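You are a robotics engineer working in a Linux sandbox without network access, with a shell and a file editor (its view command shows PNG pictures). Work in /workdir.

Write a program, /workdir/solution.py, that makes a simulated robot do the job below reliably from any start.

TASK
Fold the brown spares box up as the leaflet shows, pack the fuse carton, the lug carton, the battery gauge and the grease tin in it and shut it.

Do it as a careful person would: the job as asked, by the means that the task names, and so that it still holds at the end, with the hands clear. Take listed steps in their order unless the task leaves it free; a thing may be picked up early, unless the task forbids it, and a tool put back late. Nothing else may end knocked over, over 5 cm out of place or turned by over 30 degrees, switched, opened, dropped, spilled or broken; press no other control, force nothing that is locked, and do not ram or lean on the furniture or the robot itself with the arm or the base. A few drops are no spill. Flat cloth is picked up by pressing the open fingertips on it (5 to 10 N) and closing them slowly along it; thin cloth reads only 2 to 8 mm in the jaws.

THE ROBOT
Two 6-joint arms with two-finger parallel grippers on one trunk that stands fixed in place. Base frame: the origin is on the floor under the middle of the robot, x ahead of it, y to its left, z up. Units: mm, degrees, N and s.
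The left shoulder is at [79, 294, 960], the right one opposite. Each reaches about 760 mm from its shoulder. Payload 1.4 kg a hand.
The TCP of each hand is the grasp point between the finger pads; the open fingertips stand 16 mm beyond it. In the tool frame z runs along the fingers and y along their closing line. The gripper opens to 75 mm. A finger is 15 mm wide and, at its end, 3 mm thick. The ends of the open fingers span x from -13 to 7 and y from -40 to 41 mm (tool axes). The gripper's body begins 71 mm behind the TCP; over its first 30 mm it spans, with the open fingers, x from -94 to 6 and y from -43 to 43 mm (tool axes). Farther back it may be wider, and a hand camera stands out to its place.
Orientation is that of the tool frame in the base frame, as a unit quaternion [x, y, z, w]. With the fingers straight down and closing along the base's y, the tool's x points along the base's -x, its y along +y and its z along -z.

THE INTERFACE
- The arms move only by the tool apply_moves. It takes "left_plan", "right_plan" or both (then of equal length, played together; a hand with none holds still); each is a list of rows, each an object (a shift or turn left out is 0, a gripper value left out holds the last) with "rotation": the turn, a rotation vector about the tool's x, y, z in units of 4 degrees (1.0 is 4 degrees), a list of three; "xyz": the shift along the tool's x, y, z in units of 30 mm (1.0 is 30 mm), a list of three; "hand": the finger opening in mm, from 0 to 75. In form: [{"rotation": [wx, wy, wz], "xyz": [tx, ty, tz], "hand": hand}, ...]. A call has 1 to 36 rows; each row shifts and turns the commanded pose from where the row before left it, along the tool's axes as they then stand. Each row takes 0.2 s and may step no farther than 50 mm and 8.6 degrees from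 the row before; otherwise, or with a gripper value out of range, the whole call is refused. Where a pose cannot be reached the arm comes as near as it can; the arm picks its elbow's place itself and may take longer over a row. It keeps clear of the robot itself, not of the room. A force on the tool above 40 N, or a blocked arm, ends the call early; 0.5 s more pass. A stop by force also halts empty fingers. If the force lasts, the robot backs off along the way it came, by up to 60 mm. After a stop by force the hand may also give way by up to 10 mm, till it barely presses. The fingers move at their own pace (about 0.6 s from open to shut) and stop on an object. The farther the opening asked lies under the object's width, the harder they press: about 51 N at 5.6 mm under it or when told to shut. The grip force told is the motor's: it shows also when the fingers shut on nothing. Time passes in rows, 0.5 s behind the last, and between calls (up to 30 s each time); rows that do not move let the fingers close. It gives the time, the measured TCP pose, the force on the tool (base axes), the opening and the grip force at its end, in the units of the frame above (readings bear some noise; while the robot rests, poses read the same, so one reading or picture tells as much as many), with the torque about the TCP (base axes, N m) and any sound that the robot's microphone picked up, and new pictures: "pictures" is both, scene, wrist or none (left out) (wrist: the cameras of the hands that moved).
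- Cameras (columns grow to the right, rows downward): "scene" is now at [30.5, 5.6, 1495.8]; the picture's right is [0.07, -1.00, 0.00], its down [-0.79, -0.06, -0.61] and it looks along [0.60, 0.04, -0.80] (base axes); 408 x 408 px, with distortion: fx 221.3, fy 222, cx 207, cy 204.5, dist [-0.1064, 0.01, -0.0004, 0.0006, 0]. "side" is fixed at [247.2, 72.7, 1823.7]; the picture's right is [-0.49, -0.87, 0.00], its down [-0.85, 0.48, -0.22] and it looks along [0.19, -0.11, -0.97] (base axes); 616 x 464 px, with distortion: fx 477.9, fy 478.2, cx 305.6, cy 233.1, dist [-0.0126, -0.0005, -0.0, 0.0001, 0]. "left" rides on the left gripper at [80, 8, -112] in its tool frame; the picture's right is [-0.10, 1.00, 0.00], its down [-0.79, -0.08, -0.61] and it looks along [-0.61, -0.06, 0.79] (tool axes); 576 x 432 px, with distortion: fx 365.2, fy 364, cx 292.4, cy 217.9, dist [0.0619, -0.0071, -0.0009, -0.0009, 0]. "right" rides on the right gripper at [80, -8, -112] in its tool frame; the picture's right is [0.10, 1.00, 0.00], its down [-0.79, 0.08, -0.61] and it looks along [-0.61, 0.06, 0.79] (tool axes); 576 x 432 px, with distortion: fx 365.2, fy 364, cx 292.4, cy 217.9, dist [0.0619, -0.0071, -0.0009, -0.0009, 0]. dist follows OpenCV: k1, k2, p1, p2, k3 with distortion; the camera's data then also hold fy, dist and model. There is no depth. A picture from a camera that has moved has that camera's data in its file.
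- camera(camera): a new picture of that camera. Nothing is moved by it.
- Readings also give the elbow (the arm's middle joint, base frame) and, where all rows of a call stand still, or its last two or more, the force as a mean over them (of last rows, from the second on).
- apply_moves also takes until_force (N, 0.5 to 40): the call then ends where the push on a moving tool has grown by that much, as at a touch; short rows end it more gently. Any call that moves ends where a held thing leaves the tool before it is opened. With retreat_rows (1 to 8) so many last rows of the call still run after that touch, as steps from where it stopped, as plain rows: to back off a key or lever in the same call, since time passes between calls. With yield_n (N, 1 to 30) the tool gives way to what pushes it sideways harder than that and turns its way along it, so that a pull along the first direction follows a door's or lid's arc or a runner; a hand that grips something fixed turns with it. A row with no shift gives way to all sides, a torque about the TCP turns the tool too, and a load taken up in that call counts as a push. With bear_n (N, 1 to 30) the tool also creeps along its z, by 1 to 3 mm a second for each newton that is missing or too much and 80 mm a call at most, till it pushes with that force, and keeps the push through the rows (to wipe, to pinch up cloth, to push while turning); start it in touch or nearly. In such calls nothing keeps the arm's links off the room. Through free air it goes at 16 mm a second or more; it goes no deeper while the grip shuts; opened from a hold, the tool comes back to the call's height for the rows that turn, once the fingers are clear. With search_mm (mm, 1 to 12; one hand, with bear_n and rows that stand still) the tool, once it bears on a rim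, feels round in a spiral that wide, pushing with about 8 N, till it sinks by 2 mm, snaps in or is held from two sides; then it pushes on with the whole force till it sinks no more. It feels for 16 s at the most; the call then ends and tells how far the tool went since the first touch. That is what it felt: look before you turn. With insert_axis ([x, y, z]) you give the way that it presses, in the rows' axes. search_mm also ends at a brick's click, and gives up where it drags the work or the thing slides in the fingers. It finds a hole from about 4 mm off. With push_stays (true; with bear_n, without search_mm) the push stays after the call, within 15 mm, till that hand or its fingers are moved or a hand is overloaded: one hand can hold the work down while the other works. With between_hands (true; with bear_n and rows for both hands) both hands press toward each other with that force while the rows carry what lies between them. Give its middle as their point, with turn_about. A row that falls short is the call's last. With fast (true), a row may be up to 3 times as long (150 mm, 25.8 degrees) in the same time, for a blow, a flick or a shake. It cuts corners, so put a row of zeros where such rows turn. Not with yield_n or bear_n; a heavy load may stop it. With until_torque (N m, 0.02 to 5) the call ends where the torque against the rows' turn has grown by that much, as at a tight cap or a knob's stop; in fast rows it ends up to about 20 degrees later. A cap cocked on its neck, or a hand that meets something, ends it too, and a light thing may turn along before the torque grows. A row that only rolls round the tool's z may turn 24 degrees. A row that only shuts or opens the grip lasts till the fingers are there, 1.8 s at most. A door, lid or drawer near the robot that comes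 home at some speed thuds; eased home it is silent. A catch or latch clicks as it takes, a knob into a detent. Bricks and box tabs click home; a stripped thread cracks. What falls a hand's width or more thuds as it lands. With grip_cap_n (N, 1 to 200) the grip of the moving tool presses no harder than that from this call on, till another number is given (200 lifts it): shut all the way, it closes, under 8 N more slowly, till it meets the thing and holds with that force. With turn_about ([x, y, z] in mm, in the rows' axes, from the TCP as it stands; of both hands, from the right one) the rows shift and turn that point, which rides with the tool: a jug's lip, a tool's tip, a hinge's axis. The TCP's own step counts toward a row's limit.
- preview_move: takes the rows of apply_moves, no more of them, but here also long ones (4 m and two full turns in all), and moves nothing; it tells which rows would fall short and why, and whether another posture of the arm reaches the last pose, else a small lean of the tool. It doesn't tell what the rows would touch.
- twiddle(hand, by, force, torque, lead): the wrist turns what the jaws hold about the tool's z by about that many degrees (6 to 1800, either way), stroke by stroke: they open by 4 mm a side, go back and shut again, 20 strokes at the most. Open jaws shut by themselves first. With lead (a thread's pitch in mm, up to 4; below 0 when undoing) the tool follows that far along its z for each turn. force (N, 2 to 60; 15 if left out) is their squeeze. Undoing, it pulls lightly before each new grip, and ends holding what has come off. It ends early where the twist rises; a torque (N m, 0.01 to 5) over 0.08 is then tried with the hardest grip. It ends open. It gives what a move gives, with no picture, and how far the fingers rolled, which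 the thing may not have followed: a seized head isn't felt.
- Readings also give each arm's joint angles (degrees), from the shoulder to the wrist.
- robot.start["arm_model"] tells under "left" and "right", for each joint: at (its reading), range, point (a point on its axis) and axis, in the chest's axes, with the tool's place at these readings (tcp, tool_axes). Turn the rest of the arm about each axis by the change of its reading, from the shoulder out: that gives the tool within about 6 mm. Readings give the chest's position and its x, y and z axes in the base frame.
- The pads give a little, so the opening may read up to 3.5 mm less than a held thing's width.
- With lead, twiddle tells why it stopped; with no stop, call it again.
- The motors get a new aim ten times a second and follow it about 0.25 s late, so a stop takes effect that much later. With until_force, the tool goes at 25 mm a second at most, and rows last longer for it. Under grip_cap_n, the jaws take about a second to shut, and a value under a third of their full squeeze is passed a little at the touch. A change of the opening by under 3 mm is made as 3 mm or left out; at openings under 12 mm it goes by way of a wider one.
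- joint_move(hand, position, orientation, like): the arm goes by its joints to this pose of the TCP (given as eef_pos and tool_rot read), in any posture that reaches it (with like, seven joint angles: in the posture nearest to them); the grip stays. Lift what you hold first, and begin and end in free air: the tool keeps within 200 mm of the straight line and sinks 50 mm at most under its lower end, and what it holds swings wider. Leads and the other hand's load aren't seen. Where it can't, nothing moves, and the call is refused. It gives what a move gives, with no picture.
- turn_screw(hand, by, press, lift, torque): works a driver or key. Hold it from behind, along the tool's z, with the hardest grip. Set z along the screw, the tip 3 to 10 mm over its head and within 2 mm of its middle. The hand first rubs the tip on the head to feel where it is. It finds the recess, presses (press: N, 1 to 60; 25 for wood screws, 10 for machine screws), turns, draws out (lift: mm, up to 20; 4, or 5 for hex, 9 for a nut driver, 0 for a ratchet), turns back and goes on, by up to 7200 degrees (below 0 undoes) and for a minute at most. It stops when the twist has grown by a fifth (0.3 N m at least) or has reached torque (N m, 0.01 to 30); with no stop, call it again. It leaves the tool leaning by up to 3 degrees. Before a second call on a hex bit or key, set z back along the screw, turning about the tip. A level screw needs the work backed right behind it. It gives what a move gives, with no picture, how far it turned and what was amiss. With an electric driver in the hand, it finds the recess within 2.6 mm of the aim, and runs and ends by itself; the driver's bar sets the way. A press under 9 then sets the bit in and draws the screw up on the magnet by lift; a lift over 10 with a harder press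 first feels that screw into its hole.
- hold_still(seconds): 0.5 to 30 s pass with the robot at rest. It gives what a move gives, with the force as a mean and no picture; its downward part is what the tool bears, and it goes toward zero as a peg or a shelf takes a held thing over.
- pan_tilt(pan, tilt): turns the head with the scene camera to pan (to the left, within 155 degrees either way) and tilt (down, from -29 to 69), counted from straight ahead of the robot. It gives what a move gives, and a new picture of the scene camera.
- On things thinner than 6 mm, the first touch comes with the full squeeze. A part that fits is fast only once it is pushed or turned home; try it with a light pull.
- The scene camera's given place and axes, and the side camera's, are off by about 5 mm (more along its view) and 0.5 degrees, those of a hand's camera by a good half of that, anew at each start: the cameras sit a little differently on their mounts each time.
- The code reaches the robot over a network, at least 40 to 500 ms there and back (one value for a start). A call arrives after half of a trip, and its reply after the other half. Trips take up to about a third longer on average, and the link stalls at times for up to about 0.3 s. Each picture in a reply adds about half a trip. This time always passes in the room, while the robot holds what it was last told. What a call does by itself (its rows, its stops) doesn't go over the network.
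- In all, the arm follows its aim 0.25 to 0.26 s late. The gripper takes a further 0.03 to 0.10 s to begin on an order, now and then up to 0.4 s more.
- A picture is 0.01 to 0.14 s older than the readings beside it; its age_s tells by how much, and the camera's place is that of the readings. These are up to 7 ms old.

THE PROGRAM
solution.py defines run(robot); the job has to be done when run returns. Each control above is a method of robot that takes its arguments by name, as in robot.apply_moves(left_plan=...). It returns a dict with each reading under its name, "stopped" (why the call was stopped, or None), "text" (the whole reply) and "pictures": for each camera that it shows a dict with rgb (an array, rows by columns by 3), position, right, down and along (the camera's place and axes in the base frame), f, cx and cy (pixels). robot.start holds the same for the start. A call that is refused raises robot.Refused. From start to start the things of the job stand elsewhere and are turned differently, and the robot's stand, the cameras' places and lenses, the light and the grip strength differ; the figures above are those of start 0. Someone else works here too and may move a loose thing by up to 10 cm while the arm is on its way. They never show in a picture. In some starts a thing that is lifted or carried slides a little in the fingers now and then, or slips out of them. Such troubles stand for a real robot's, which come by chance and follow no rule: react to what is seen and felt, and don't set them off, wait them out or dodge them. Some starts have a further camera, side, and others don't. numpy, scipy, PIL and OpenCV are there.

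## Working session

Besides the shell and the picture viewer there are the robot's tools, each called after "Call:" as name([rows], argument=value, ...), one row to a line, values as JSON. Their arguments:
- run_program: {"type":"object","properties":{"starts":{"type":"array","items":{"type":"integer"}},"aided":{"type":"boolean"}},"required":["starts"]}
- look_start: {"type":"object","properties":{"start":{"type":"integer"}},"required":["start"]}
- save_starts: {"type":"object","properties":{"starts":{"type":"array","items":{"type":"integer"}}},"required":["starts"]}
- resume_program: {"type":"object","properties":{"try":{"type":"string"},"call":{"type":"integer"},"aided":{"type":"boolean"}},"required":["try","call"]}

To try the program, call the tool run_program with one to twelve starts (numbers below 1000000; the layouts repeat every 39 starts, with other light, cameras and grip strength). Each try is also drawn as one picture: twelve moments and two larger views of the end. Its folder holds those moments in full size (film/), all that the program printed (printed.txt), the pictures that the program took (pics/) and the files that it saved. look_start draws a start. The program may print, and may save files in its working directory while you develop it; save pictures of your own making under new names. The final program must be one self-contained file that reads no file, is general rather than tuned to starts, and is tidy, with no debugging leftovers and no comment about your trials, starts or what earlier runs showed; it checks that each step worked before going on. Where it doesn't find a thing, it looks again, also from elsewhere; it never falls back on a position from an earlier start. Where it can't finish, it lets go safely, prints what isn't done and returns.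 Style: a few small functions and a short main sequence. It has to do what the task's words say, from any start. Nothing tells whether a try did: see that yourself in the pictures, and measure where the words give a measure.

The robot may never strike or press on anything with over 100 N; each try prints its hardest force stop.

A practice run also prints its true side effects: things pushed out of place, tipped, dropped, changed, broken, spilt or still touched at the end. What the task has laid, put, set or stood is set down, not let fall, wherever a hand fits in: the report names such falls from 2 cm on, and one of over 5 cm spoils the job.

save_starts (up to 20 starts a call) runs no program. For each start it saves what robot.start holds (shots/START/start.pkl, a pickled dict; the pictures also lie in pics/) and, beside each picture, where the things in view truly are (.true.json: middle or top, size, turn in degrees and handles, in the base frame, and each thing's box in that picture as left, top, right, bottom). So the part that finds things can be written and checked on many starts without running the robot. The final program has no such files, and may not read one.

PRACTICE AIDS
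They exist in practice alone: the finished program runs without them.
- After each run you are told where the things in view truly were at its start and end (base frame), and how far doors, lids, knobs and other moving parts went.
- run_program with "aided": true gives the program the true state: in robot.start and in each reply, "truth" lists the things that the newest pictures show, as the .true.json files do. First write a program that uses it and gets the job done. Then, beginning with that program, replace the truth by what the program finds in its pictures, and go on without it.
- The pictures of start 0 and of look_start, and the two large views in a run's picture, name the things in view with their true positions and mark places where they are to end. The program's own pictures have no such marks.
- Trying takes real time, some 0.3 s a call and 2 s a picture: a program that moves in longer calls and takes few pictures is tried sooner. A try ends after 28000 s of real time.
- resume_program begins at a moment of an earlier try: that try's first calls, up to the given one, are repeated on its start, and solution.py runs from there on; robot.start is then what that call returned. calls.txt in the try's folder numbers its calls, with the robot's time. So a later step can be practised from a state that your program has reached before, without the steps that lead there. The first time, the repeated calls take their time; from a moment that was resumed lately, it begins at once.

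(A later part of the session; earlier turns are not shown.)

```bash
cd /workdir; ls src dev old old/src4
```

```text
dev:
S.py
__pycache__
avg.npy
avg.py
build.py
cal
ck
common.py
errfit.py
fitlog.py
fits.pkl
fric.py
kin.py
lib.py
mont.py
offcal.py
p
pl.py
prev.pkl
prev.py
r2.py
r3.py
reach.py
rect.py
stiff.py
t1.py
t10.py
t11.py
t12.py
t13.py
t2.py
t3.py
t4.py
t5.py
t6.py
t7.py
t8.py
t9.py
tips.py
u.py
v1.py
vis.py

old:
common4.py
src4

old/src4:
a_geom.py
b_arm.py
c_box.py
d_see.py
e_cal.py

src:
a_geom.py
b_arm.py
c_box.py
d_see.py
e_cal.py
```

```bash
cd /workdir; cat src/a_geom.py src/b_arm.py
```

```text
import itertools

import cv2
import numpy as np
from scipy.optimize import least_squares
from scipy.spatial.transform import Rotation

# ---------------------------------------------------------------- geometry

TABLE = 740.0
EX, EY, EZ = np.eye(3)
ZERO = np.zeros(3)
DOWN = np.diag([-1.0, 1.0, -1.0])


class Trouble(Exception):
    """A step that could not be done."""


def vec(*v):
    return np.array(v, float)


def norm(v):
    return np.sqrt((v * v).sum(-1))


def unit(v):
    return v / (norm(v)[..., None] + 1e-12)


def dot(a, b):
    return (a * b).sum(-1)


def cross(a, b):
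    return a[..., (1, 2, 0)] * b[..., (2, 0, 1)] - a[..., (2, 0, 1)] * b[..., (1, 2, 0)]


def apply(R, v):
    return dot(R, np.asarray(v)[..., None, :])


def least(*values):
    return np.min(np.broadcast_arrays(*values), axis=0)


def sind(a):
    return np.sin(np.radians(a))


def cosd(a):
    return np.cos(np.radians(a))


def wrap(angle):
    return (angle + 180) % 360 - 180


def turned(w):
    """Rotation matrix of a rotation vector in degrees."""
    w = np.radians(np.asarray(w, float))
    if w.ndim == 1:
        return cv2.Rodrigues(w)[0]
    return Rotation.from_rotvec(w.reshape(-1, 3)).as_matrix().reshape(w.shape + (3,))


def turn_of(R):
    return np.degrees(Rotation.from_matrix(R).as_rotvec())


def frame(z, x):
    z = unit(np.asarray(z, float))
    x = unit(x - np.dot(x, z) * z)
    return np.c_[x, cross(z, x), z]


# ---------------------------------------------------------------- arm model
# Joints: yaw, shoulder, elbow, wrist pitch, wrist yaw, roll (degrees, alike for both arms).
# These functions also take whole arrays of poses.

UPPER, FORE, CRANK = 263.9, 252.2, 13.8
LOWEST, HIGHEST = vec(-110, -60, 22, -88, -88, -118), vec(110, 118, 172, 88, 88, 118)
STIFFNESS = np.radians(vec(80, 80, 80, 10, 10, 10))
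FRICTION = vec(.25, .83, .58, .43, .47, .4)
MASSES = np.triu(np.tile(vec(0, 1.47, .98, .47, .4, .65), (6, 1)))


def chain(root, q):
    """TCP place and axes, and each joint's place and axis."""
    yaw, lift, elbow, pitch, swing, roll = (q[..., i, None] for i in range(6))
    out, n = cosd(yaw) * EX + sind(yaw) * EY, cosd(yaw) * EY - sind(yaw) * EX
    upper, fore, d = (sind(a) * out + cosd(a) * EZ for a in (lift, lift + elbow - CRANK, lift + elbow + pitch))
    points = root + np.stack([0 * d, 20 * out, UPPER * upper, FORE * fore, 74 * d, 0 * d], -2).cumsum(-2)
    z, x0 = cosd(swing) * d + sind(swing) * n, cross(n, d)
    x = cosd(roll) * x0 + sind(roll) * cross(z, x0)
    return (points[..., 4, :] + 166 * z + 44.5 * x, np.stack([x, cross(z, x), z], -1), points,
            np.stack([EZ + 0 * n, n, n, n, -x0, z], -2))


def joints(root, p, R):
    """Joint angles for a TCP pose; out of reach, the elbow's angle goes on below its limit."""
    x, z = R[..., 0], R[..., 2]
    w = p - 44.5 * x - 166 * z - root
    out = unit(w * (1, 1, 0))
    n = cross(EZ, out)
    d = unit(z - dot(z, n)[..., None] * n)
    r, h, x0 = dot(w - 74 * d, out) - 20, w[..., 2] - 74 * d[..., 2], cross(n, d)
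    bend = (r * r + h * h - UPPER ** 2 - FORE ** 2) / (2 * UPPER * FORE)
    elbow = np.arccos(np.clip(bend, -1, 1)) - np.clip(bend - 1, 0, 1)
    lift = np.arctan2(r, h) - np.arctan2(FORE * np.sin(elbow), UPPER + FORE * np.cos(elbow))
    pitch = np.arctan2(dot(d, out), d[..., 2]) % (2 * np.pi)
    q = [np.arctan2(out[..., 1], out[..., 0]), lift, elbow, pitch - lift - elbow,
         np.arcsin(np.clip(dot(z, n), -1, 1)), np.arctan2(dot(x, cross(z, x0)), dot(x, x0))]
    return np.degrees(np.stack(q, -1)) + vec(0, 0, CRANK, -CRANK, 0, 0)


def joint_margin(q):
    return (np.minimum(q - LOWEST, HIGHEST - q) * vec(1, 1, .6, 1, 1, 1)).min(-1)


def weight_torque(links):
    _, R, P, axes = links
    centres = np.concatenate([P[..., :1, :], (P[..., 1:4, :] + P[..., 2:5, :]) / 2,
                              P[..., 4:, :] + vec(10, 75)[:, None] * R[..., None, :, 2]], -2)
    return -9.81e-3 * cross(MASSES @ centres - MASSES.sum(1)[:, None] * P, axes)[..., 2] * -1


def finger_balls():
    """One finger as balls (x, y outward from its pad, z, radius) in the tool frame."""
    balls = []
    for z, x0, x1, thick in ((13, -2, 3, 3), (0, -10, 3, 5), (-15, -19, 2, 8), (-32, -32, 0, 13),
                             (-48, -52, -2, 18), (-64, -84, -4, 22)):
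        for x in np.linspace(x0, x1, max(2, int((x1 - x0) / 12) + 1)):
            r = thick * (1 - .6 * (x1 - x) / (x1 - x0 + 20)) / 2
            balls.append((x, r, z, r + 1))
    return np.array(balls)


FINGERS = np.vstack([finger_balls(), finger_balls() * vec(1, -1, 1, 1)])
PALM = np.array([(x, y, -82, 15) for x in (-82, -57, -32, -7) for y in (-32, 0, 32)]
                + [(-44.5, 0, z, 31) for z in (-110, -135, -160)]
                + [(80, 0, -112, 22), (50, 0, -114, 9), (25, 0, -115, 9), (0, 0, -116, 9), (-85, 0, -112, 20)])
HAND = np.vstack([FINGERS, PALM])
HAND_OUTLINE = np.array([(3, 2, 13, 3), (3, -2, 13, 3), (-82, 32, -82, 15), (-82, -32, -82, 15), (-7, 32, -82, 15),
                         (-7, -32, -82, 15), (80, 0, -112, 22)])


def with_radii(centres, radii):
    return np.concatenate([centres, np.broadcast_to(radii, centres.shape[:-1])[..., None]], -1)


def hand_balls(p, R, opening, hand=HAND):
    spread = (np.sign(hand[:, 1]) * (hand[:, 2] > -70))[:, None] * EY * np.asarray(opening)[..., None, None] / 2
    return with_radii(p[..., None, :] + (hand[:, :3] + spread) @ np.swapaxes(R, -1, -2), hand[:, 3])


def arm_balls(links, opening, hand=HAND):
    """The hand, wrist and forearm as balls (x, y, z, radius)."""
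    p, R, P, axes = links
    elbow, pitch, swing, m = P[..., 2, :], P[..., 3, :], P[..., 4, :], axes[..., 4, :]
    rest = [swing, swing + 40 * m, swing + 55 * m, pitch + 35 * m + (swing - pitch) / 3]
    rest += [pitch + (elbow - pitch) * t for t in ((0, .2, .4, .6, .8, 1) if hand is HAND else (0,))]
    radii = ([33, 33, 32, 28] + [38] * 6)[:len(rest)]
    return np.concatenate([hand_balls(p, R, opening, hand), with_radii(np.stack(rest, -2), radii)], -2)


def gap(balls, others):
    """How far each set of balls keeps from one other set."""
    a, b = balls[..., :3], others.reshape(-1, 4)
    far = np.sqrt(np.abs(dot(a, a)[..., None] + dot(b[:, :3], b[:, :3]) - 2 * a @ b[:, :3].T))
    return ((far - b[:, 3]).min(-1, initial=999) - balls[..., 3]).min(-1)


def trunk_gap(balls):
    ahead, over = np.maximum(balls[..., 0] - 160, 0), np.maximum(abs(balls[..., 2] - 875) - 25, 0)
    return (np.hypot(ahead, over) - balls[..., 3]).min(-1)
# ---------------------------------------------------------------- arm control

TIP = vec(3, 0, 16)
FLEX = vec(0, .06, .2, .26, .25, .25)
BACKLASH = vec(.13, .07, .02, .05, .04, .07)
ROOTS = {'left': vec(60, 300, 960), 'right': vec(60, -300, 960)}
PARK = {'left': vec(300, 430, 960), 'right': vec(300, -430, 960)}


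class Step:
    """A true tool pose with its opening, and the forces (point, vector) that the tool is to exert there."""

    def __init__(self, p, R, opening, pushes=()):
        self.p, self.R, self.opening, self.pushes = np.asarray(p, float), R, opening, list(pushes)

    def but(self, shift=(0, 0, 0), opening=None, pushes=None):
        return Step(self.p + shift, self.R, self.opening if opening is None else opening,
                    [(at + shift, f) for at, f in self.pushes] if pushes is None else pushes)

    def tip(self, finger=0):
        return self.p + self.R @ (TIP + finger * (self.opening / 2 + HALF) * EY)


def with_tip(point, R, opening, finger=0, force=None):
    """The step that brings one finger's end (-1 or 1 along the tool's y, 0 for the middle) to a point."""
    p = point - R @ (TIP + finger * (opening / 2 + HALF) * EY)
    return Step(p, R, opening, [] if force is None else [(point, force)])


class Arm:
    """One arm, driven in true poses: its joint offsets, give and friction are allowed for."""

    def __init__(self, robot, side):
        self.robot, self.side, self.root = robot, side, ROOTS[side]
        self.offset, self.flex, self.mount = np.zeros(6), FLEX.copy(), np.zeros(6)
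        self.droop, self.slack = np.zeros(6), np.zeros(6)
        self.read(robot.start)
        self.rebase()
        self.told, self.grip = min(self.width, 75.0), 0
        view = View(robot.start['pictures'][side])
        self.camera = self.R.T @ view.R, self.R.T @ (view.t - self.p)

    def read(self, reply):
        self.reply, self.p = reply, np.array(reply[self.side + '_eef_pos'])
        self.R = Rotation.from_quat(reply[self.side + '_tool_rot']).as_matrix()
        self.width = reply[self.side + '_gripper_width']
        self.force = np.array(reply[self.side + '_force'])
        self.q = joints(ROOTS[self.side], self.p, self.R)[0]

    def rebase(self):
        """Carry on from the measured pose, as the robot does after a stop."""
        self.sent, self.aim, self.wish, self.torque = (self.p, self.R), self.q, self.q, np.zeros(6)
        self.step = self.pose()

    def joint_error(self, q, torque, slack):
        load = weight_torque(q) - .55 * torque
        return self.offset + self.flex * load + .07 * np.tanh(load / .1) - BACKLASH * slack

    def pose(self):
        return Step(*chain(self.root, self.q + self.joint_error(self.q, self.torque, self.slack))[:2], self.width)

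    def angles(self, step):
        return joints(self.root, step.p, step.R)[0]

    def balls(self, step):
        return arm_balls(self.root, self.angles(step), step.opening)

    def aimed_balls(self, step):
        """Where the robot believes that it is sending the arm."""
        q, torque = self.angles(step), self.load(step)
        return arm_balls(ROOTS[self.side], q - self.joint_error(q, torque, 0) + torque / STIFFNESS, step.opening)

    def margin(self, step):
        """How far the motors' aim for a step keeps from the joints' limits (degrees)."""
        q, margin = joints(self.root, step.p, step.R)
        if not -6 < margin < 20:
            return margin
        torque = self.load(step)
        return joint_margin(q - self.joint_error(q, torque, 0) + torque / STIFFNESS)

    def load(self, step):
        q = self.angles(step)
        return sum((load_torque(self.root, q, f, at) for at, f in step.pushes), np.zeros(6))

    def rows(self, q, torque, opening):
        """Rows that bring the true joint angles to q while the joints exert this torque."""
        self.wish = q - self.joint_error(q, torque, 0)
        aim = self.wish + torque / STIFFNESS
        self.slack = np.clip(self.slack + (aim - self.aim) / .1, -1, 1)
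        self.aim, self.torque, self.wish = aim, torque, self.wish + BACKLASH * self.slack
        p, R = chain(ROOTS[self.side], aim + (FRICTION + BACKLASH) * self.slack - self.droop)[:2]
        p0, R0 = self.sent
        self.sent, w = (p, R), turn_of(R0.T @ R)
        if self.grip:
            self.told = 0.0
        elif abs(opening - self.told) >= 3.05:
            self.told = float(np.clip(opening, 0, 75))
        n = int(max(np.linalg.norm(p - p0) / 48, np.linalg.norm(w) / 8.4)) + 1
        return [dict(xyz=((R0 @ turned(w * i / n)).T @ (p - p0) / n / 30).tolist(), rotation=(w / n / 4).tolist(),
                     hand=self.told) for i in range(n)]

    def plan(self, steps, pace):
        """Rows along straight lines through the steps; pace is in mm a row."""
        rows = []
        for step in steps:
            a, w = self.step, turn_of(step.R @ self.step.R.T)
            t0, t1 = self.torque, self.load(step)
            far = max(np.linalg.norm(step.tip() - a.tip()), 4.5 * np.linalg.norm(w), 3 * abs(t1 - t0).max())
            n = int(far / pace) + 1
            for s in np.arange(1, n + 1) / n:
                between = with_tip(a.tip() + s * (step.tip() - a.tip()), turned(s * w) @ a.R, 0)
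                rows += self.rows(self.angles(between), t0 + s * (t1 - t0), a.opening + s * (step.opening - a.opening))
            self.step = step
        return rows

    def go(self, *steps, pace=12, **options):
        return play({self: steps}, pace, **options)

    def wait(self, rows=3):
        return send({self: self.plan([self.step], 12) * 1 + [dict(xyz=[0, 0, 0])] * rows})


def send(plans, **options):
    """Play rows for one or both arms and let them come to rest; True if the rows ran to their end."""
    robot, count = next(iter(plans)).robot, max(map(len, plans.values())) + 2
    for i in range(0, count, 36):
        n = min(36, count - i)
        rows = {a.side + '_plan': (r[i:i + n] + [dict(xyz=[0, 0, 0])] * n)[:n] for a, r in plans.items()}
        reply = robot.apply_moves(pictures='none', grip_cap_n=max(a.grip for a in plans) or 200, **rows, **options)
        ended = reply['stopped'] or 'out of reach' in reply['text']
        for arm in plans:
            arm.read(reply)
            if ended:
                arm.rebase()
        if ended:
            return False
    return True


def play(paths, pace=12, **options):
    return send({arm: arm.plan(steps, pace) for arm, steps in paths.items()}, **options)


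def joint_line(arm, a, b):
    """Steps from a to b along a straight line in the joint angles."""
    qa, qb = arm.angles(a), arm.angles(b)
    n = int(abs((qb - qa) * vec(1, 1, 1, .5, .5, .4)).max() / 3) + 1
    return [Step(*chain(arm.root, qa + (qb - qa) * i / n)[:2], a.opening + (b.opening - a.opening) * i / n)
            for i in range(1, n + 1)]
```

```bash
cd /workdir; cat src/c_box.py src/d_see.py src/e_cal.py
```

```text
# ---------------------------------------------------------------- the box
# Box frame: origin on the table under the middle of the base, lid toward +y, front wall toward -y.

HALF = 1.5


def make_panels():
    """name: (parent, hinge point, hinge axis, outline when flat, the outline's cut edges)"""
    def both(*pts):
        return list(pts) + [(-x, y) for x, y in pts[::-1]]
    panels = {
        'base': (None, (0, 0), (1, 0), both((96.5, -76.5), (96.5, 76.5)), []),
        'front': ('base', (0, -76.5), (-1, 0), both((96.5, -124.7), (96.5, -76.5)), [0, 2]),
        'top': ('front', (0, -124.7), (-1, 0), both((92.9, -131.4), (92.9, -124.7)), [0, 2]),
        'inner': ('top', (0, -131.4), (-1, 0), both((90, -178), (92.8, -131.4)), [0, 2, 3]),
        'back': ('base', (0, 76.5), (1, 0), both((96, 76.5), (96, 124.6)), [0, 2]),
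        'lid': ('back', (0, 124.6), (1, 0), both((92, 124.6), (92, 267.6)), []),
        'flap': ('lid', (0, 267.6), (1, 0), both((86, 267.6), (75, 307)), [0, 1, 2])}
    for s in (1, -1):
        for name, parent, hinge, axis, outline, cut in (
                ('side', 'base', (96.5, 0), (0, -s), [(96.5, -73.3), (144.5, -73.3), (144.5, 73.3), (96.5, 73.3)], [1]),
                ('front ear', ('side', s), (120, -73.3), (-1, 0),
                 [(99.5, -133.5), (132, -133.5), (142.5, -115), (142.5, -73.3), (99.5, -73.3)], [0, 1, 2, 4]),
                ('back ear', ('side', s), (120, 73.3), (1, 0),
                 [(99.5, 73.3), (142.5, 73.3), (142.5, 109), (132, 127.5), (99.5, 127.5)], [1, 2, 3, 4]),
                ('wing', 'lid', (92, 200), (0, -s),
                 [(92, 130.5), (103.5, 135.5), (115, 146), (124.3, 160.8), (131, 176), (131, 246), (92, 260)],
                 [0, 1, 2, 3, 4, 5])):
            panels[name, s] = (parent, (s * hinge[0], hinge[1]), axis, [(s * x, y) for x, y in outline], cut)
    return {name: (parent, vec(*hinge, HALF), vec(*axis, 0), np.array([(x, y, HALF) for x, y in outline]), cut)
            for name, (parent, hinge, axis, outline, cut) in panels.items()}


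PANELS = make_panels()
NAMES = list(PANELS)


def make_edges(step=4):
    """Points along the cut edges: panel number, place and outward direction."""
    found = []
    for k, (name, (_, _, _, outline, cut)) in enumerate(PANELS.items()):
        for i in cut:
            a, b = outline[i], outline[(i + 1) % len(outline)]
            length, d = np.linalg.norm(b - a), unit(b - a)
            out = cross(d, EZ) * np.sign(cross(d, EZ) @ (a - outline.mean(0)))
            n = max(1, int((length - 3) / step))
            for p in a + d * (1.5 + (np.arange(n)[:, None] + .5) / n * (length - 3)):
                tab = abs(abs(p[0]) - 52.5) if name == 'inner' and i == 3 else 99
                if not 15.5 < tab < 19.5:
                    found.append((k, *(p + out * 2.7 * (tab < 16)), *out))
    for s in (1, -1):
        for x in np.arange(37, 70, step):
            found += [(0, s * x, -73.5, HALF, 0, 1, 0), (0, s * x, -68.5, HALF, 0, -1, 0)]
        found += [(0, s * 34, -71, HALF, s, 0, 0), (0, s * 72, -71, HALF, -s, 0, 0)]
    found = np.array(found)
    return found[:, 0].astype(int), found[:, 1:4], found[:, 4:]


EDGE_PANEL, EDGE_AT, EDGE_OUT = make_edges()


class Box:
    """Where the box lies and how far each crease is folded (degrees)."""

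    def __init__(self, x, y, yaw, angles=None):
        self.x, self.y, self.yaw = x, y, yaw
        self.t, self.R = vec(x, y, TABLE), turned(yaw * EZ)
        self.angles = dict(angles or {})

    def at(self, x, y, z=0):
        return self.t + self.R @ vec(x, y, z)

    def way(self, x, y, z=0):
        return self.R @ vec(x, y, z)

    def frames(self):
        """For each panel, the turn and shift that take its flat coordinates into the base frame."""
        found = {None: (self.R, self.t)}
        for name, (parent, hinge, axis, _, _) in PANELS.items():
            Q, (R, t) = turned(axis * self.angles.get(name, 0)), found[parent]
            found[name] = (R @ Q, t + R @ (hinge - Q @ hinge))
        del found[None]
        return found

    def edges(self):
        R, t = (np.array(a)[EDGE_PANEL] for a in zip(*self.frames().values()))
        return np.einsum('nij,nj->ni', R, EDGE_AT) + t, np.einsum('nij,nj->ni', R, EDGE_OUT), R[:, :, 2]

    def gap(self, balls, skip=()):
        """How far balls (x, y, z, radius) keep from the card."""
        found = np.inf
        for name, (R, t) in self.frames().items():
            if name not in skip:
                outline, flat = PANELS[name][3], (balls[..., :3] - t) @ R
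                far = np.linalg.norm(flat - flat.clip(outline.min(0), outline.max(0)), axis=-1)
                found = np.minimum(found, (far - balls[..., 3]).min(-1) - HALF)
        return found
# ---------------------------------------------------------------- pictures

SEEN_TIP = vec(5.7, 2, 16)


def sample(image, uv):
    """The image at these pixel places; not a number outside it."""
    flat = uv.astype(np.float32).reshape(-1, uv.shape[-2], 2)
    parts = [cv2.remap(image, u[..., 0], u[..., 1], cv2.INTER_LINEAR, borderMode=cv2.BORDER_CONSTANT,
                       borderValue=(np.nan,) * 4) for u in np.array_split(flat, len(flat) // 30000 + 1)]
    return np.concatenate(parts).reshape(uv.shape[:-1] + image.shape[2:])


class View:
    """A picture with its lens and its camera's pose (R, t) in the base frame."""

    def __init__(self, picture):
        self.f = vec(picture['f'], picture.get('fy', picture['f']))
        self.c = vec(picture['cx'], picture['cy'])
        self.dist = vec(*picture.get('dist', [0] * 5))
        u, _, v = np.linalg.svd(np.array([picture['right'], picture['down'], picture['along']], float).T)
        self.R, self.t = u @ v, vec(*picture['position'])
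        self.rgb = cv2.GaussianBlur(picture['rgb'].astype(np.float32), (0, 0), .7)
        self.brown = (self.rgb[..., 0] - self.rgb[..., 2]) / (self.rgb.sum(2) + 30)

    def lens(self, Y):
        z = np.maximum(Y[..., 2], 1)
        x, y = Y[..., 0] / z, Y[..., 1] / z
        r2 = np.minimum(x * x + y * y, 2.5)
        k1, k2, p1, p2, k3 = self.dist
        g = 1 + r2 * (k1 + r2 * (k2 + r2 * k3))
        return np.stack([x * g + 2 * p1 * x * y + p2 * (r2 + 2 * x * x),
                         y * g + p1 * (r2 + 2 * y * y) + 2 * p2 * x * y], -1) * self.f + self.c

    def pixels(self, X):
        return self.lens((X - self.t) @ self.R)

    def rays(self, uv):
        K = np.array([[self.f[0], 0, self.c[0]], [0, self.f[1], self.c[1]], [0, 0, 1]])
        n = cv2.undistortPointsIter(np.array(uv, float).reshape(-1, 1, 2), K, self.dist, None, None, (3, 30, 1e-9))
        return np.c_[n[:, 0], np.ones(len(n))] @ self.R.T

    def on_level(self, uv, z):
        rays = self.rays(uv)
        return self.t + rays * ((z - self.t[2]) / rays[:, 2:])


class HandView(View):
    """A new picture of an arm's own camera, with the fingers masked."""

    def __init__(self, arm):
        super().__init__(arm.robot.camera(camera=arm.side)['pictures'][arm.side])
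        R = self.R @ arm.camera[0].T
        self.q = joints(ROOTS[arm.side], self.t - R @ arm.camera[1], R)[0]
        self.arm, self.torque, self.slack, self.width = arm, arm.torque, arm.slack, arm.width
        self.place()
        R, t = self.mounted()
        hand = np.zeros(self.brown.shape, np.uint8)
        finger = np.array([(8, -2, 18), (8, 5, 18), (-12, -2, 18), (-12, 5, 18), (8, -2, -70), (8, 30, -70),
                           (-90, -2, -70), (-90, 15, -70)]) + vec(0, self.width / 2, 0)
        for part in (finger, finger * vec(1, -1, 1), np.array(list(itertools.product((8, -94), (-70, 70), (-66, -90))))):
            cv2.fillConvexPoly(hand, cv2.convexHull(self.lens((part - t) @ R).astype(np.int32)), 1)
        self.brown[cv2.dilate(hand, np.ones((9, 9), np.uint8)) > 0] = np.nan

    def mounted(self):
        return turned(self.arm.mount[3:]) @ self.arm.camera[0], self.arm.camera[1] + self.arm.mount[:3]

    def modelled(self):
        p, R = chain(self.arm.root, self.q + self.arm.joint_error(self.q, self.torque, self.slack))[:2]
        Q, t = self.mounted()
        return R @ Q, p + R @ t

    def place(self):
        self.R, self.t = self.modelled()

    def tip_pixels(self):
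        R, t = self.mounted()
        tip = SEEN_TIP + vec(0, self.width / 2, 0)
        return self.lens((np.array([tip, tip * vec(1, -1, 1)]) - t) @ R)


def rough_match(view, box, span=30, turn=8, step=3):
    """Shift and turn a view over the table until the flat blank's outline fits; gives the score."""
    xs, ys = np.arange(-220, 220, 1.5), np.arange(-260, 390, 1.5)
    grid = box.t + np.stack([*np.meshgrid(xs, ys), np.full((len(ys), len(xs)), 2.)], -1) @ box.R.T
    top = sample(view.brown, view.pixels(grid))
    top[(grid - view.t) @ view.R[:, 2] < 20] = np.nan
    top = cv2.GaussianBlur(np.nan_to_num(np.clip(top / .06, -1, 1)).astype(np.float32), (0, 0), 1)
    P, out, eye = EDGE_AT[EDGE_PANEL > 0][::2, :2], EDGE_OUT[EDGE_PANEL > 0][::2, :2], (view.t - box.t) @ box.R
    d = np.arange(-span, span + .1, step)
    shifts, tried = np.stack(np.meshgrid(d, d), -1).reshape(-1, 1, 2), []
    for a in np.arange(-turn, turn + .1, 1.5):
        Q = turned(a * EZ)[:2, :2]
        inner, outer = (sample(top, ((P + k * out - eye[:2]) @ Q.T + eye[:2] + shifts - (xs[0], ys[0])) / 1.5)
                        for k in (-3, 3))
        score = np.nansum(np.minimum(inner, -outer).clip(-.5, 1) - .5 * (-inner).clip(0, 1), 1)
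        score -= .03 * np.hypot(*shifts[:, 0].T) + .1 * abs(a)
        tried.append((score.max(), a, *shifts[score.argmax(), 0]))
    score, a, dx, dy = max(tried)
    view.R, view.t = turned(-a * EZ) @ view.R, view.t - turned(-a * EZ) @ box.way(dx, dy)
    return score


def outline_matches(view, box, reach):
    """Which points of the card's cut edges show, on which face, at which pixels, and the normals there."""
    P, out, normal = box.edges()
    eye = view.t - P
    face = -HALF * np.sign((eye * normal).sum(1) * (eye * out).sum(1))[:, None]
    P = P + normal * face
    uv = view.pixels(P)
    n = unit((view.pixels(P + .5 * np.cross(out, normal)) - uv)[:, ::-1] * (1, -1))
    n *= np.sign(((view.pixels(P + .5 * out) - uv) * n).sum(1))[:, None]
    s = np.arange(-reach - 3, reach + 3.1)
    line = sample(view.brown, uv[:, None] + s[None, :, None] * n[:, None])
    inner, outer, s = (line[:, :-6] + line[:, 1:-5]) / 2, (line[:, 6:] + line[:, 5:-1]) / 2, s[3:-3]
    drop = np.nan_to_num(np.where((inner > .04) & (outer < .02), line[:, 2:-4] - line[:, 4:-2], 0))
    k, i = (drop * (1 - .3 * (s / reach) ** 2)).argmax(1), np.arange(len(P))
    good = (drop[i, k] > .04) & (k > 0) & (k < len(s) - 1) & (-eye @ view.R[:, 2] > 30)
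    k = k.clip(1, len(s) - 2)
    a, b, c = drop[i, k - 1], drop[i, k], drop[i, k + 1]
    off = s[k] + np.clip((a - c) / (2 * (a - 2 * b + c) - 1e-9), -1, 1)
    return good, face[good], (uv + off[:, None] * n)[good], n[good]


def fine_match(view, box, loose=(15, 5), reaches=(14, 10, 6, 4, 3, 3)):
    """Move a view until the card's outline fits; gives the number of fitting points and the fit's information."""
    R0, t0, prior = view.R, view.t, np.diag(np.repeat(vec(*loose), 3) ** -2)
    for reach in reaches:
        good, face, seen, n = outline_matches(view, box, reach)
        P, _, normal = box.edges()
        P = P[good] + normal[good] * face

        def misfit(x):
            return ((view.lens((P - view.t - x[:3]) @ (turned(x[3:]) @ view.R)) - seen) * n).sum(1)
        for _ in range(3):
            r = misfit(np.zeros(6))
            J = np.array([(misfit(e / 100) - r) * 100 for e in np.eye(6)]).T
            w = .25 / (1 + (4 * r / reach) ** 2)
            H = J.T @ (J * w[:, None]) + prior
            x = -np.linalg.solve(H, J.T @ (w * r) + prior @ np.r_[view.t - t0, turn_of(view.R @ R0.T)])
            view.R, view.t = turned(x[3:]) @ view.R, view.t + x[:3]
    return (abs(r) < 1.2).sum(), H


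def fingertips(views):
    """Where the two open fingers end in a hand's pictures, or None."""
    image, found = np.percentile([v.rgb.max(2) for v in views], 70, axis=0).astype(np.float32), []
    for u, v in views[0].tip_pixels().astype(int) - 30:
        patch = cv2.resize(image[v:v + 60, u:u + 60], None, fx=4, fy=4, interpolation=cv2.INTER_CUBIC)
        dark = patch < (np.percentile(patch, 2) + np.median(patch[:40])) / 2
        _, labels = cv2.connectedComponents(dark.astype(np.uint8))
        low = labels[-1][labels[-1] > 0]
        ys, xs = np.nonzero(labels == np.bincount(low).argmax()) if len(low) else ([0], [0])
        end = xs[ys < min(ys) + 12] if min(ys) > 4 else [0]
        if not 8 < np.ptp(end) < 44:
            return None
        found.append((u + (end.mean() + .5) / 4 - .5, v + ys.min() / 4 - .5))
    return np.array(found)


def fit_box(views, box, loose=(5, 5, 2), creases=(), reaches=(14, 10, 6, 4, 3, 3)):
    """The box that best fits the views, starting from a guess; creases lists (name, spread) left free."""
    spread = np.r_[loose, [s for _, s in creases], np.tile(np.repeat((1.2, .3), 3), len(views))]
    count, poses = 3 + len(creases), [(v.R, v.t) for v in views]

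    def state(x):
        x = x * spread
        for v, (R, t), d in zip(views, poses, x[count:].reshape(-1, 6)):
            pivot = t + 150 * R[:, 2]
            v.R, v.t = turned(d[3:]) @ R, pivot + turned(d[3:]) @ (t - pivot) + d[:3]
        angles = {name: box.angles.get(name, 0) + d for (name, _), d in zip(creases, x[3:])}
        return Box(box.x + x[0], box.y + x[1], box.yaw + x[2], {**box.angles, **angles})

    def misfit(x):
        P, _, normal = state(x).edges()
        return np.concatenate([((v.pixels(P[good] + normal[good] * face) - seen) * n).sum(1)
                               for v, (good, face, seen, n) in zip(views, matches)])
    x = np.zeros(len(spread))
    for reach in reaches:
        guess = state(x)
        matches = [outline_matches(v, guess, reach) for v in views]
        r = misfit(x)
        J = np.array([(misfit(x + e / 100) - r) * 100 for e in np.eye(len(x))]).T
        for _ in range(3):
            w = .25 / (1 + (4 * r / reach) ** 2)
            H = J.T @ (J * w[:, None]) + np.eye(len(x))
            x = x - np.linalg.solve(H, J.T @ (w * r) + x)
            r = misfit(x)
    found = state(x)
    found.support, found.doubt = (abs(r) < 1.2).sum(), (np.sqrt(np.diag(np.linalg.inv(H))) * spread)[:count]
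    return found
# ---------------------------------------------------------------- calibration on the flat blank

def viewpoints(arm, box, count):
    """Varied poses from which the hand's camera sees much of the blank's outline."""
    rng, P, found = np.random.default_rng(0), box.edges()[0], []
    for _ in range(6000):
        lean = turned(rng.uniform(0, 360) * EZ) @ vec(rng.uniform(0, .9), 0, -1)
        R = frame(lean, turned(rng.uniform(0, 360) * EZ) @ EX)
        step = Step(box.at(*rng.uniform((-170, -210, 80), (170, 330, 160))), R, 75)
        q, margin = joints(arm.root, step.p, R)
        Y = (P - step.p - R @ vec(80, 0, -112)) @ R @ np.array([[0, -.79, -.61], [1, 0, 0], [0, -.61, .79]])
        seen = (abs(Y[:, 0]) < .72 * Y[:, 2]) & (abs(Y[:, 1] + .3 * Y[:, 2]) < .25 * Y[:, 2]) & (Y[:, 2] < 380)
        if margin > 9 and seen.sum() > 70 and np.linalg.eigvalsh(np.cov(P[seen, :2].T))[0] > 400:
            balls = arm_balls(arm.root, q, 75)
            if trunk_gap(balls) > 35 and (balls[:, 2] - balls[:, 3]).min() > TABLE + 55 \
                    and (balls[:, 0] + balls[:, 3]).max() < box.x + 170:
                found.append((q * vec(2, 2, 2, 1, 1, .6), step, seen.sum()))
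    if not found:
        raise Trouble('the blank is out of reach')
    chosen = [max(found, key=lambda c: c[2])]
    while len(chosen) < min(count, len(found)):
        chosen.append(max(found, key=lambda c: min(np.linalg.norm(c[0] - d[0]) for d in chosen) + c[2] / 10))
    route = [chosen.pop(0)]
    while chosen:
        route.append(chosen.pop(int(np.argmin([np.linalg.norm(c[0] - route[-1][0]) for c in chosen]))))
    return [c[1] for c in route]


def sighting(view, box, rough):
    """A view's true pose, found from the flat blank, with its weight matrix; None if too little fits."""
    view.place()
    if rough:
        rough_match(view, box)
    count, H = fine_match(view, box)
    spread = np.linalg.inv(H) + np.diag(np.repeat((.6, .15), 3) ** 2)
    return (view, view.R, view.t, np.linalg.cholesky(np.linalg.inv(spread)).T) if count > 50 else None


def adjust(arm, sightings, tips=None):
    """Fit an arm's joint offsets, give, camera mount and root to the sightings; gives the median misfit."""
    spread = np.r_[.7, 1, 1, 3, 3, 3, 0, .03, .05, .1, .1, 0, 3, 3, 3, .4, .4, .4, 12, 8, 5]

    def misfit(x):
        arm.offset, flex, arm.mount, shift = np.split(x * spread, (6, 12, 18))
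        arm.flex, arm.root, r = FLEX + flex, ROOTS[arm.side] + shift, [x]
        for view, R, t, W in sightings:
            Q, p = view.modelled()
            r.append(W @ np.r_[p - t, turn_of(Q @ R.T)])
        if tips is not None:
            r.append((sightings[0][0].tip_pixels() - tips).ravel() / 1.2)
        return np.concatenate(r)
    x = least_squares(misfit, np.zeros(len(spread)), loss='soft_l1', f_scale=2, max_nfev=15).x
    return np.median(abs(misfit(x)[len(x):])) if sightings else np.inf


def calibrate(arm, box):
    """Learn where an arm truly is from its camera's views of the flat blank."""
    views, sightings, lags = [], [], []
    for step in viewpoints(arm, box, 12):
        arm.go(*joint_line(arm, arm.step, step), pace=30)
        views.append(HandView(arm))
        lags.append(arm.q - arm.wish + arm.droop)
        arm.droop = np.mean(lags, axis=0)
        sightings += filter(None, [sighting(views[-1], box, rough=True)])
        adjust(arm, sightings)
    arm.go(*joint_line(arm, arm.step, Step(PARK[arm.side], DOWN, 75)), pace=30)
    for rough in (True, False):
        sightings = list(filter(None, (sighting(view, box, rough) for view in views)))
        misfit = adjust(arm, sightings, fingertips(views) if sightings else None)
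    return sightings, misfit
```

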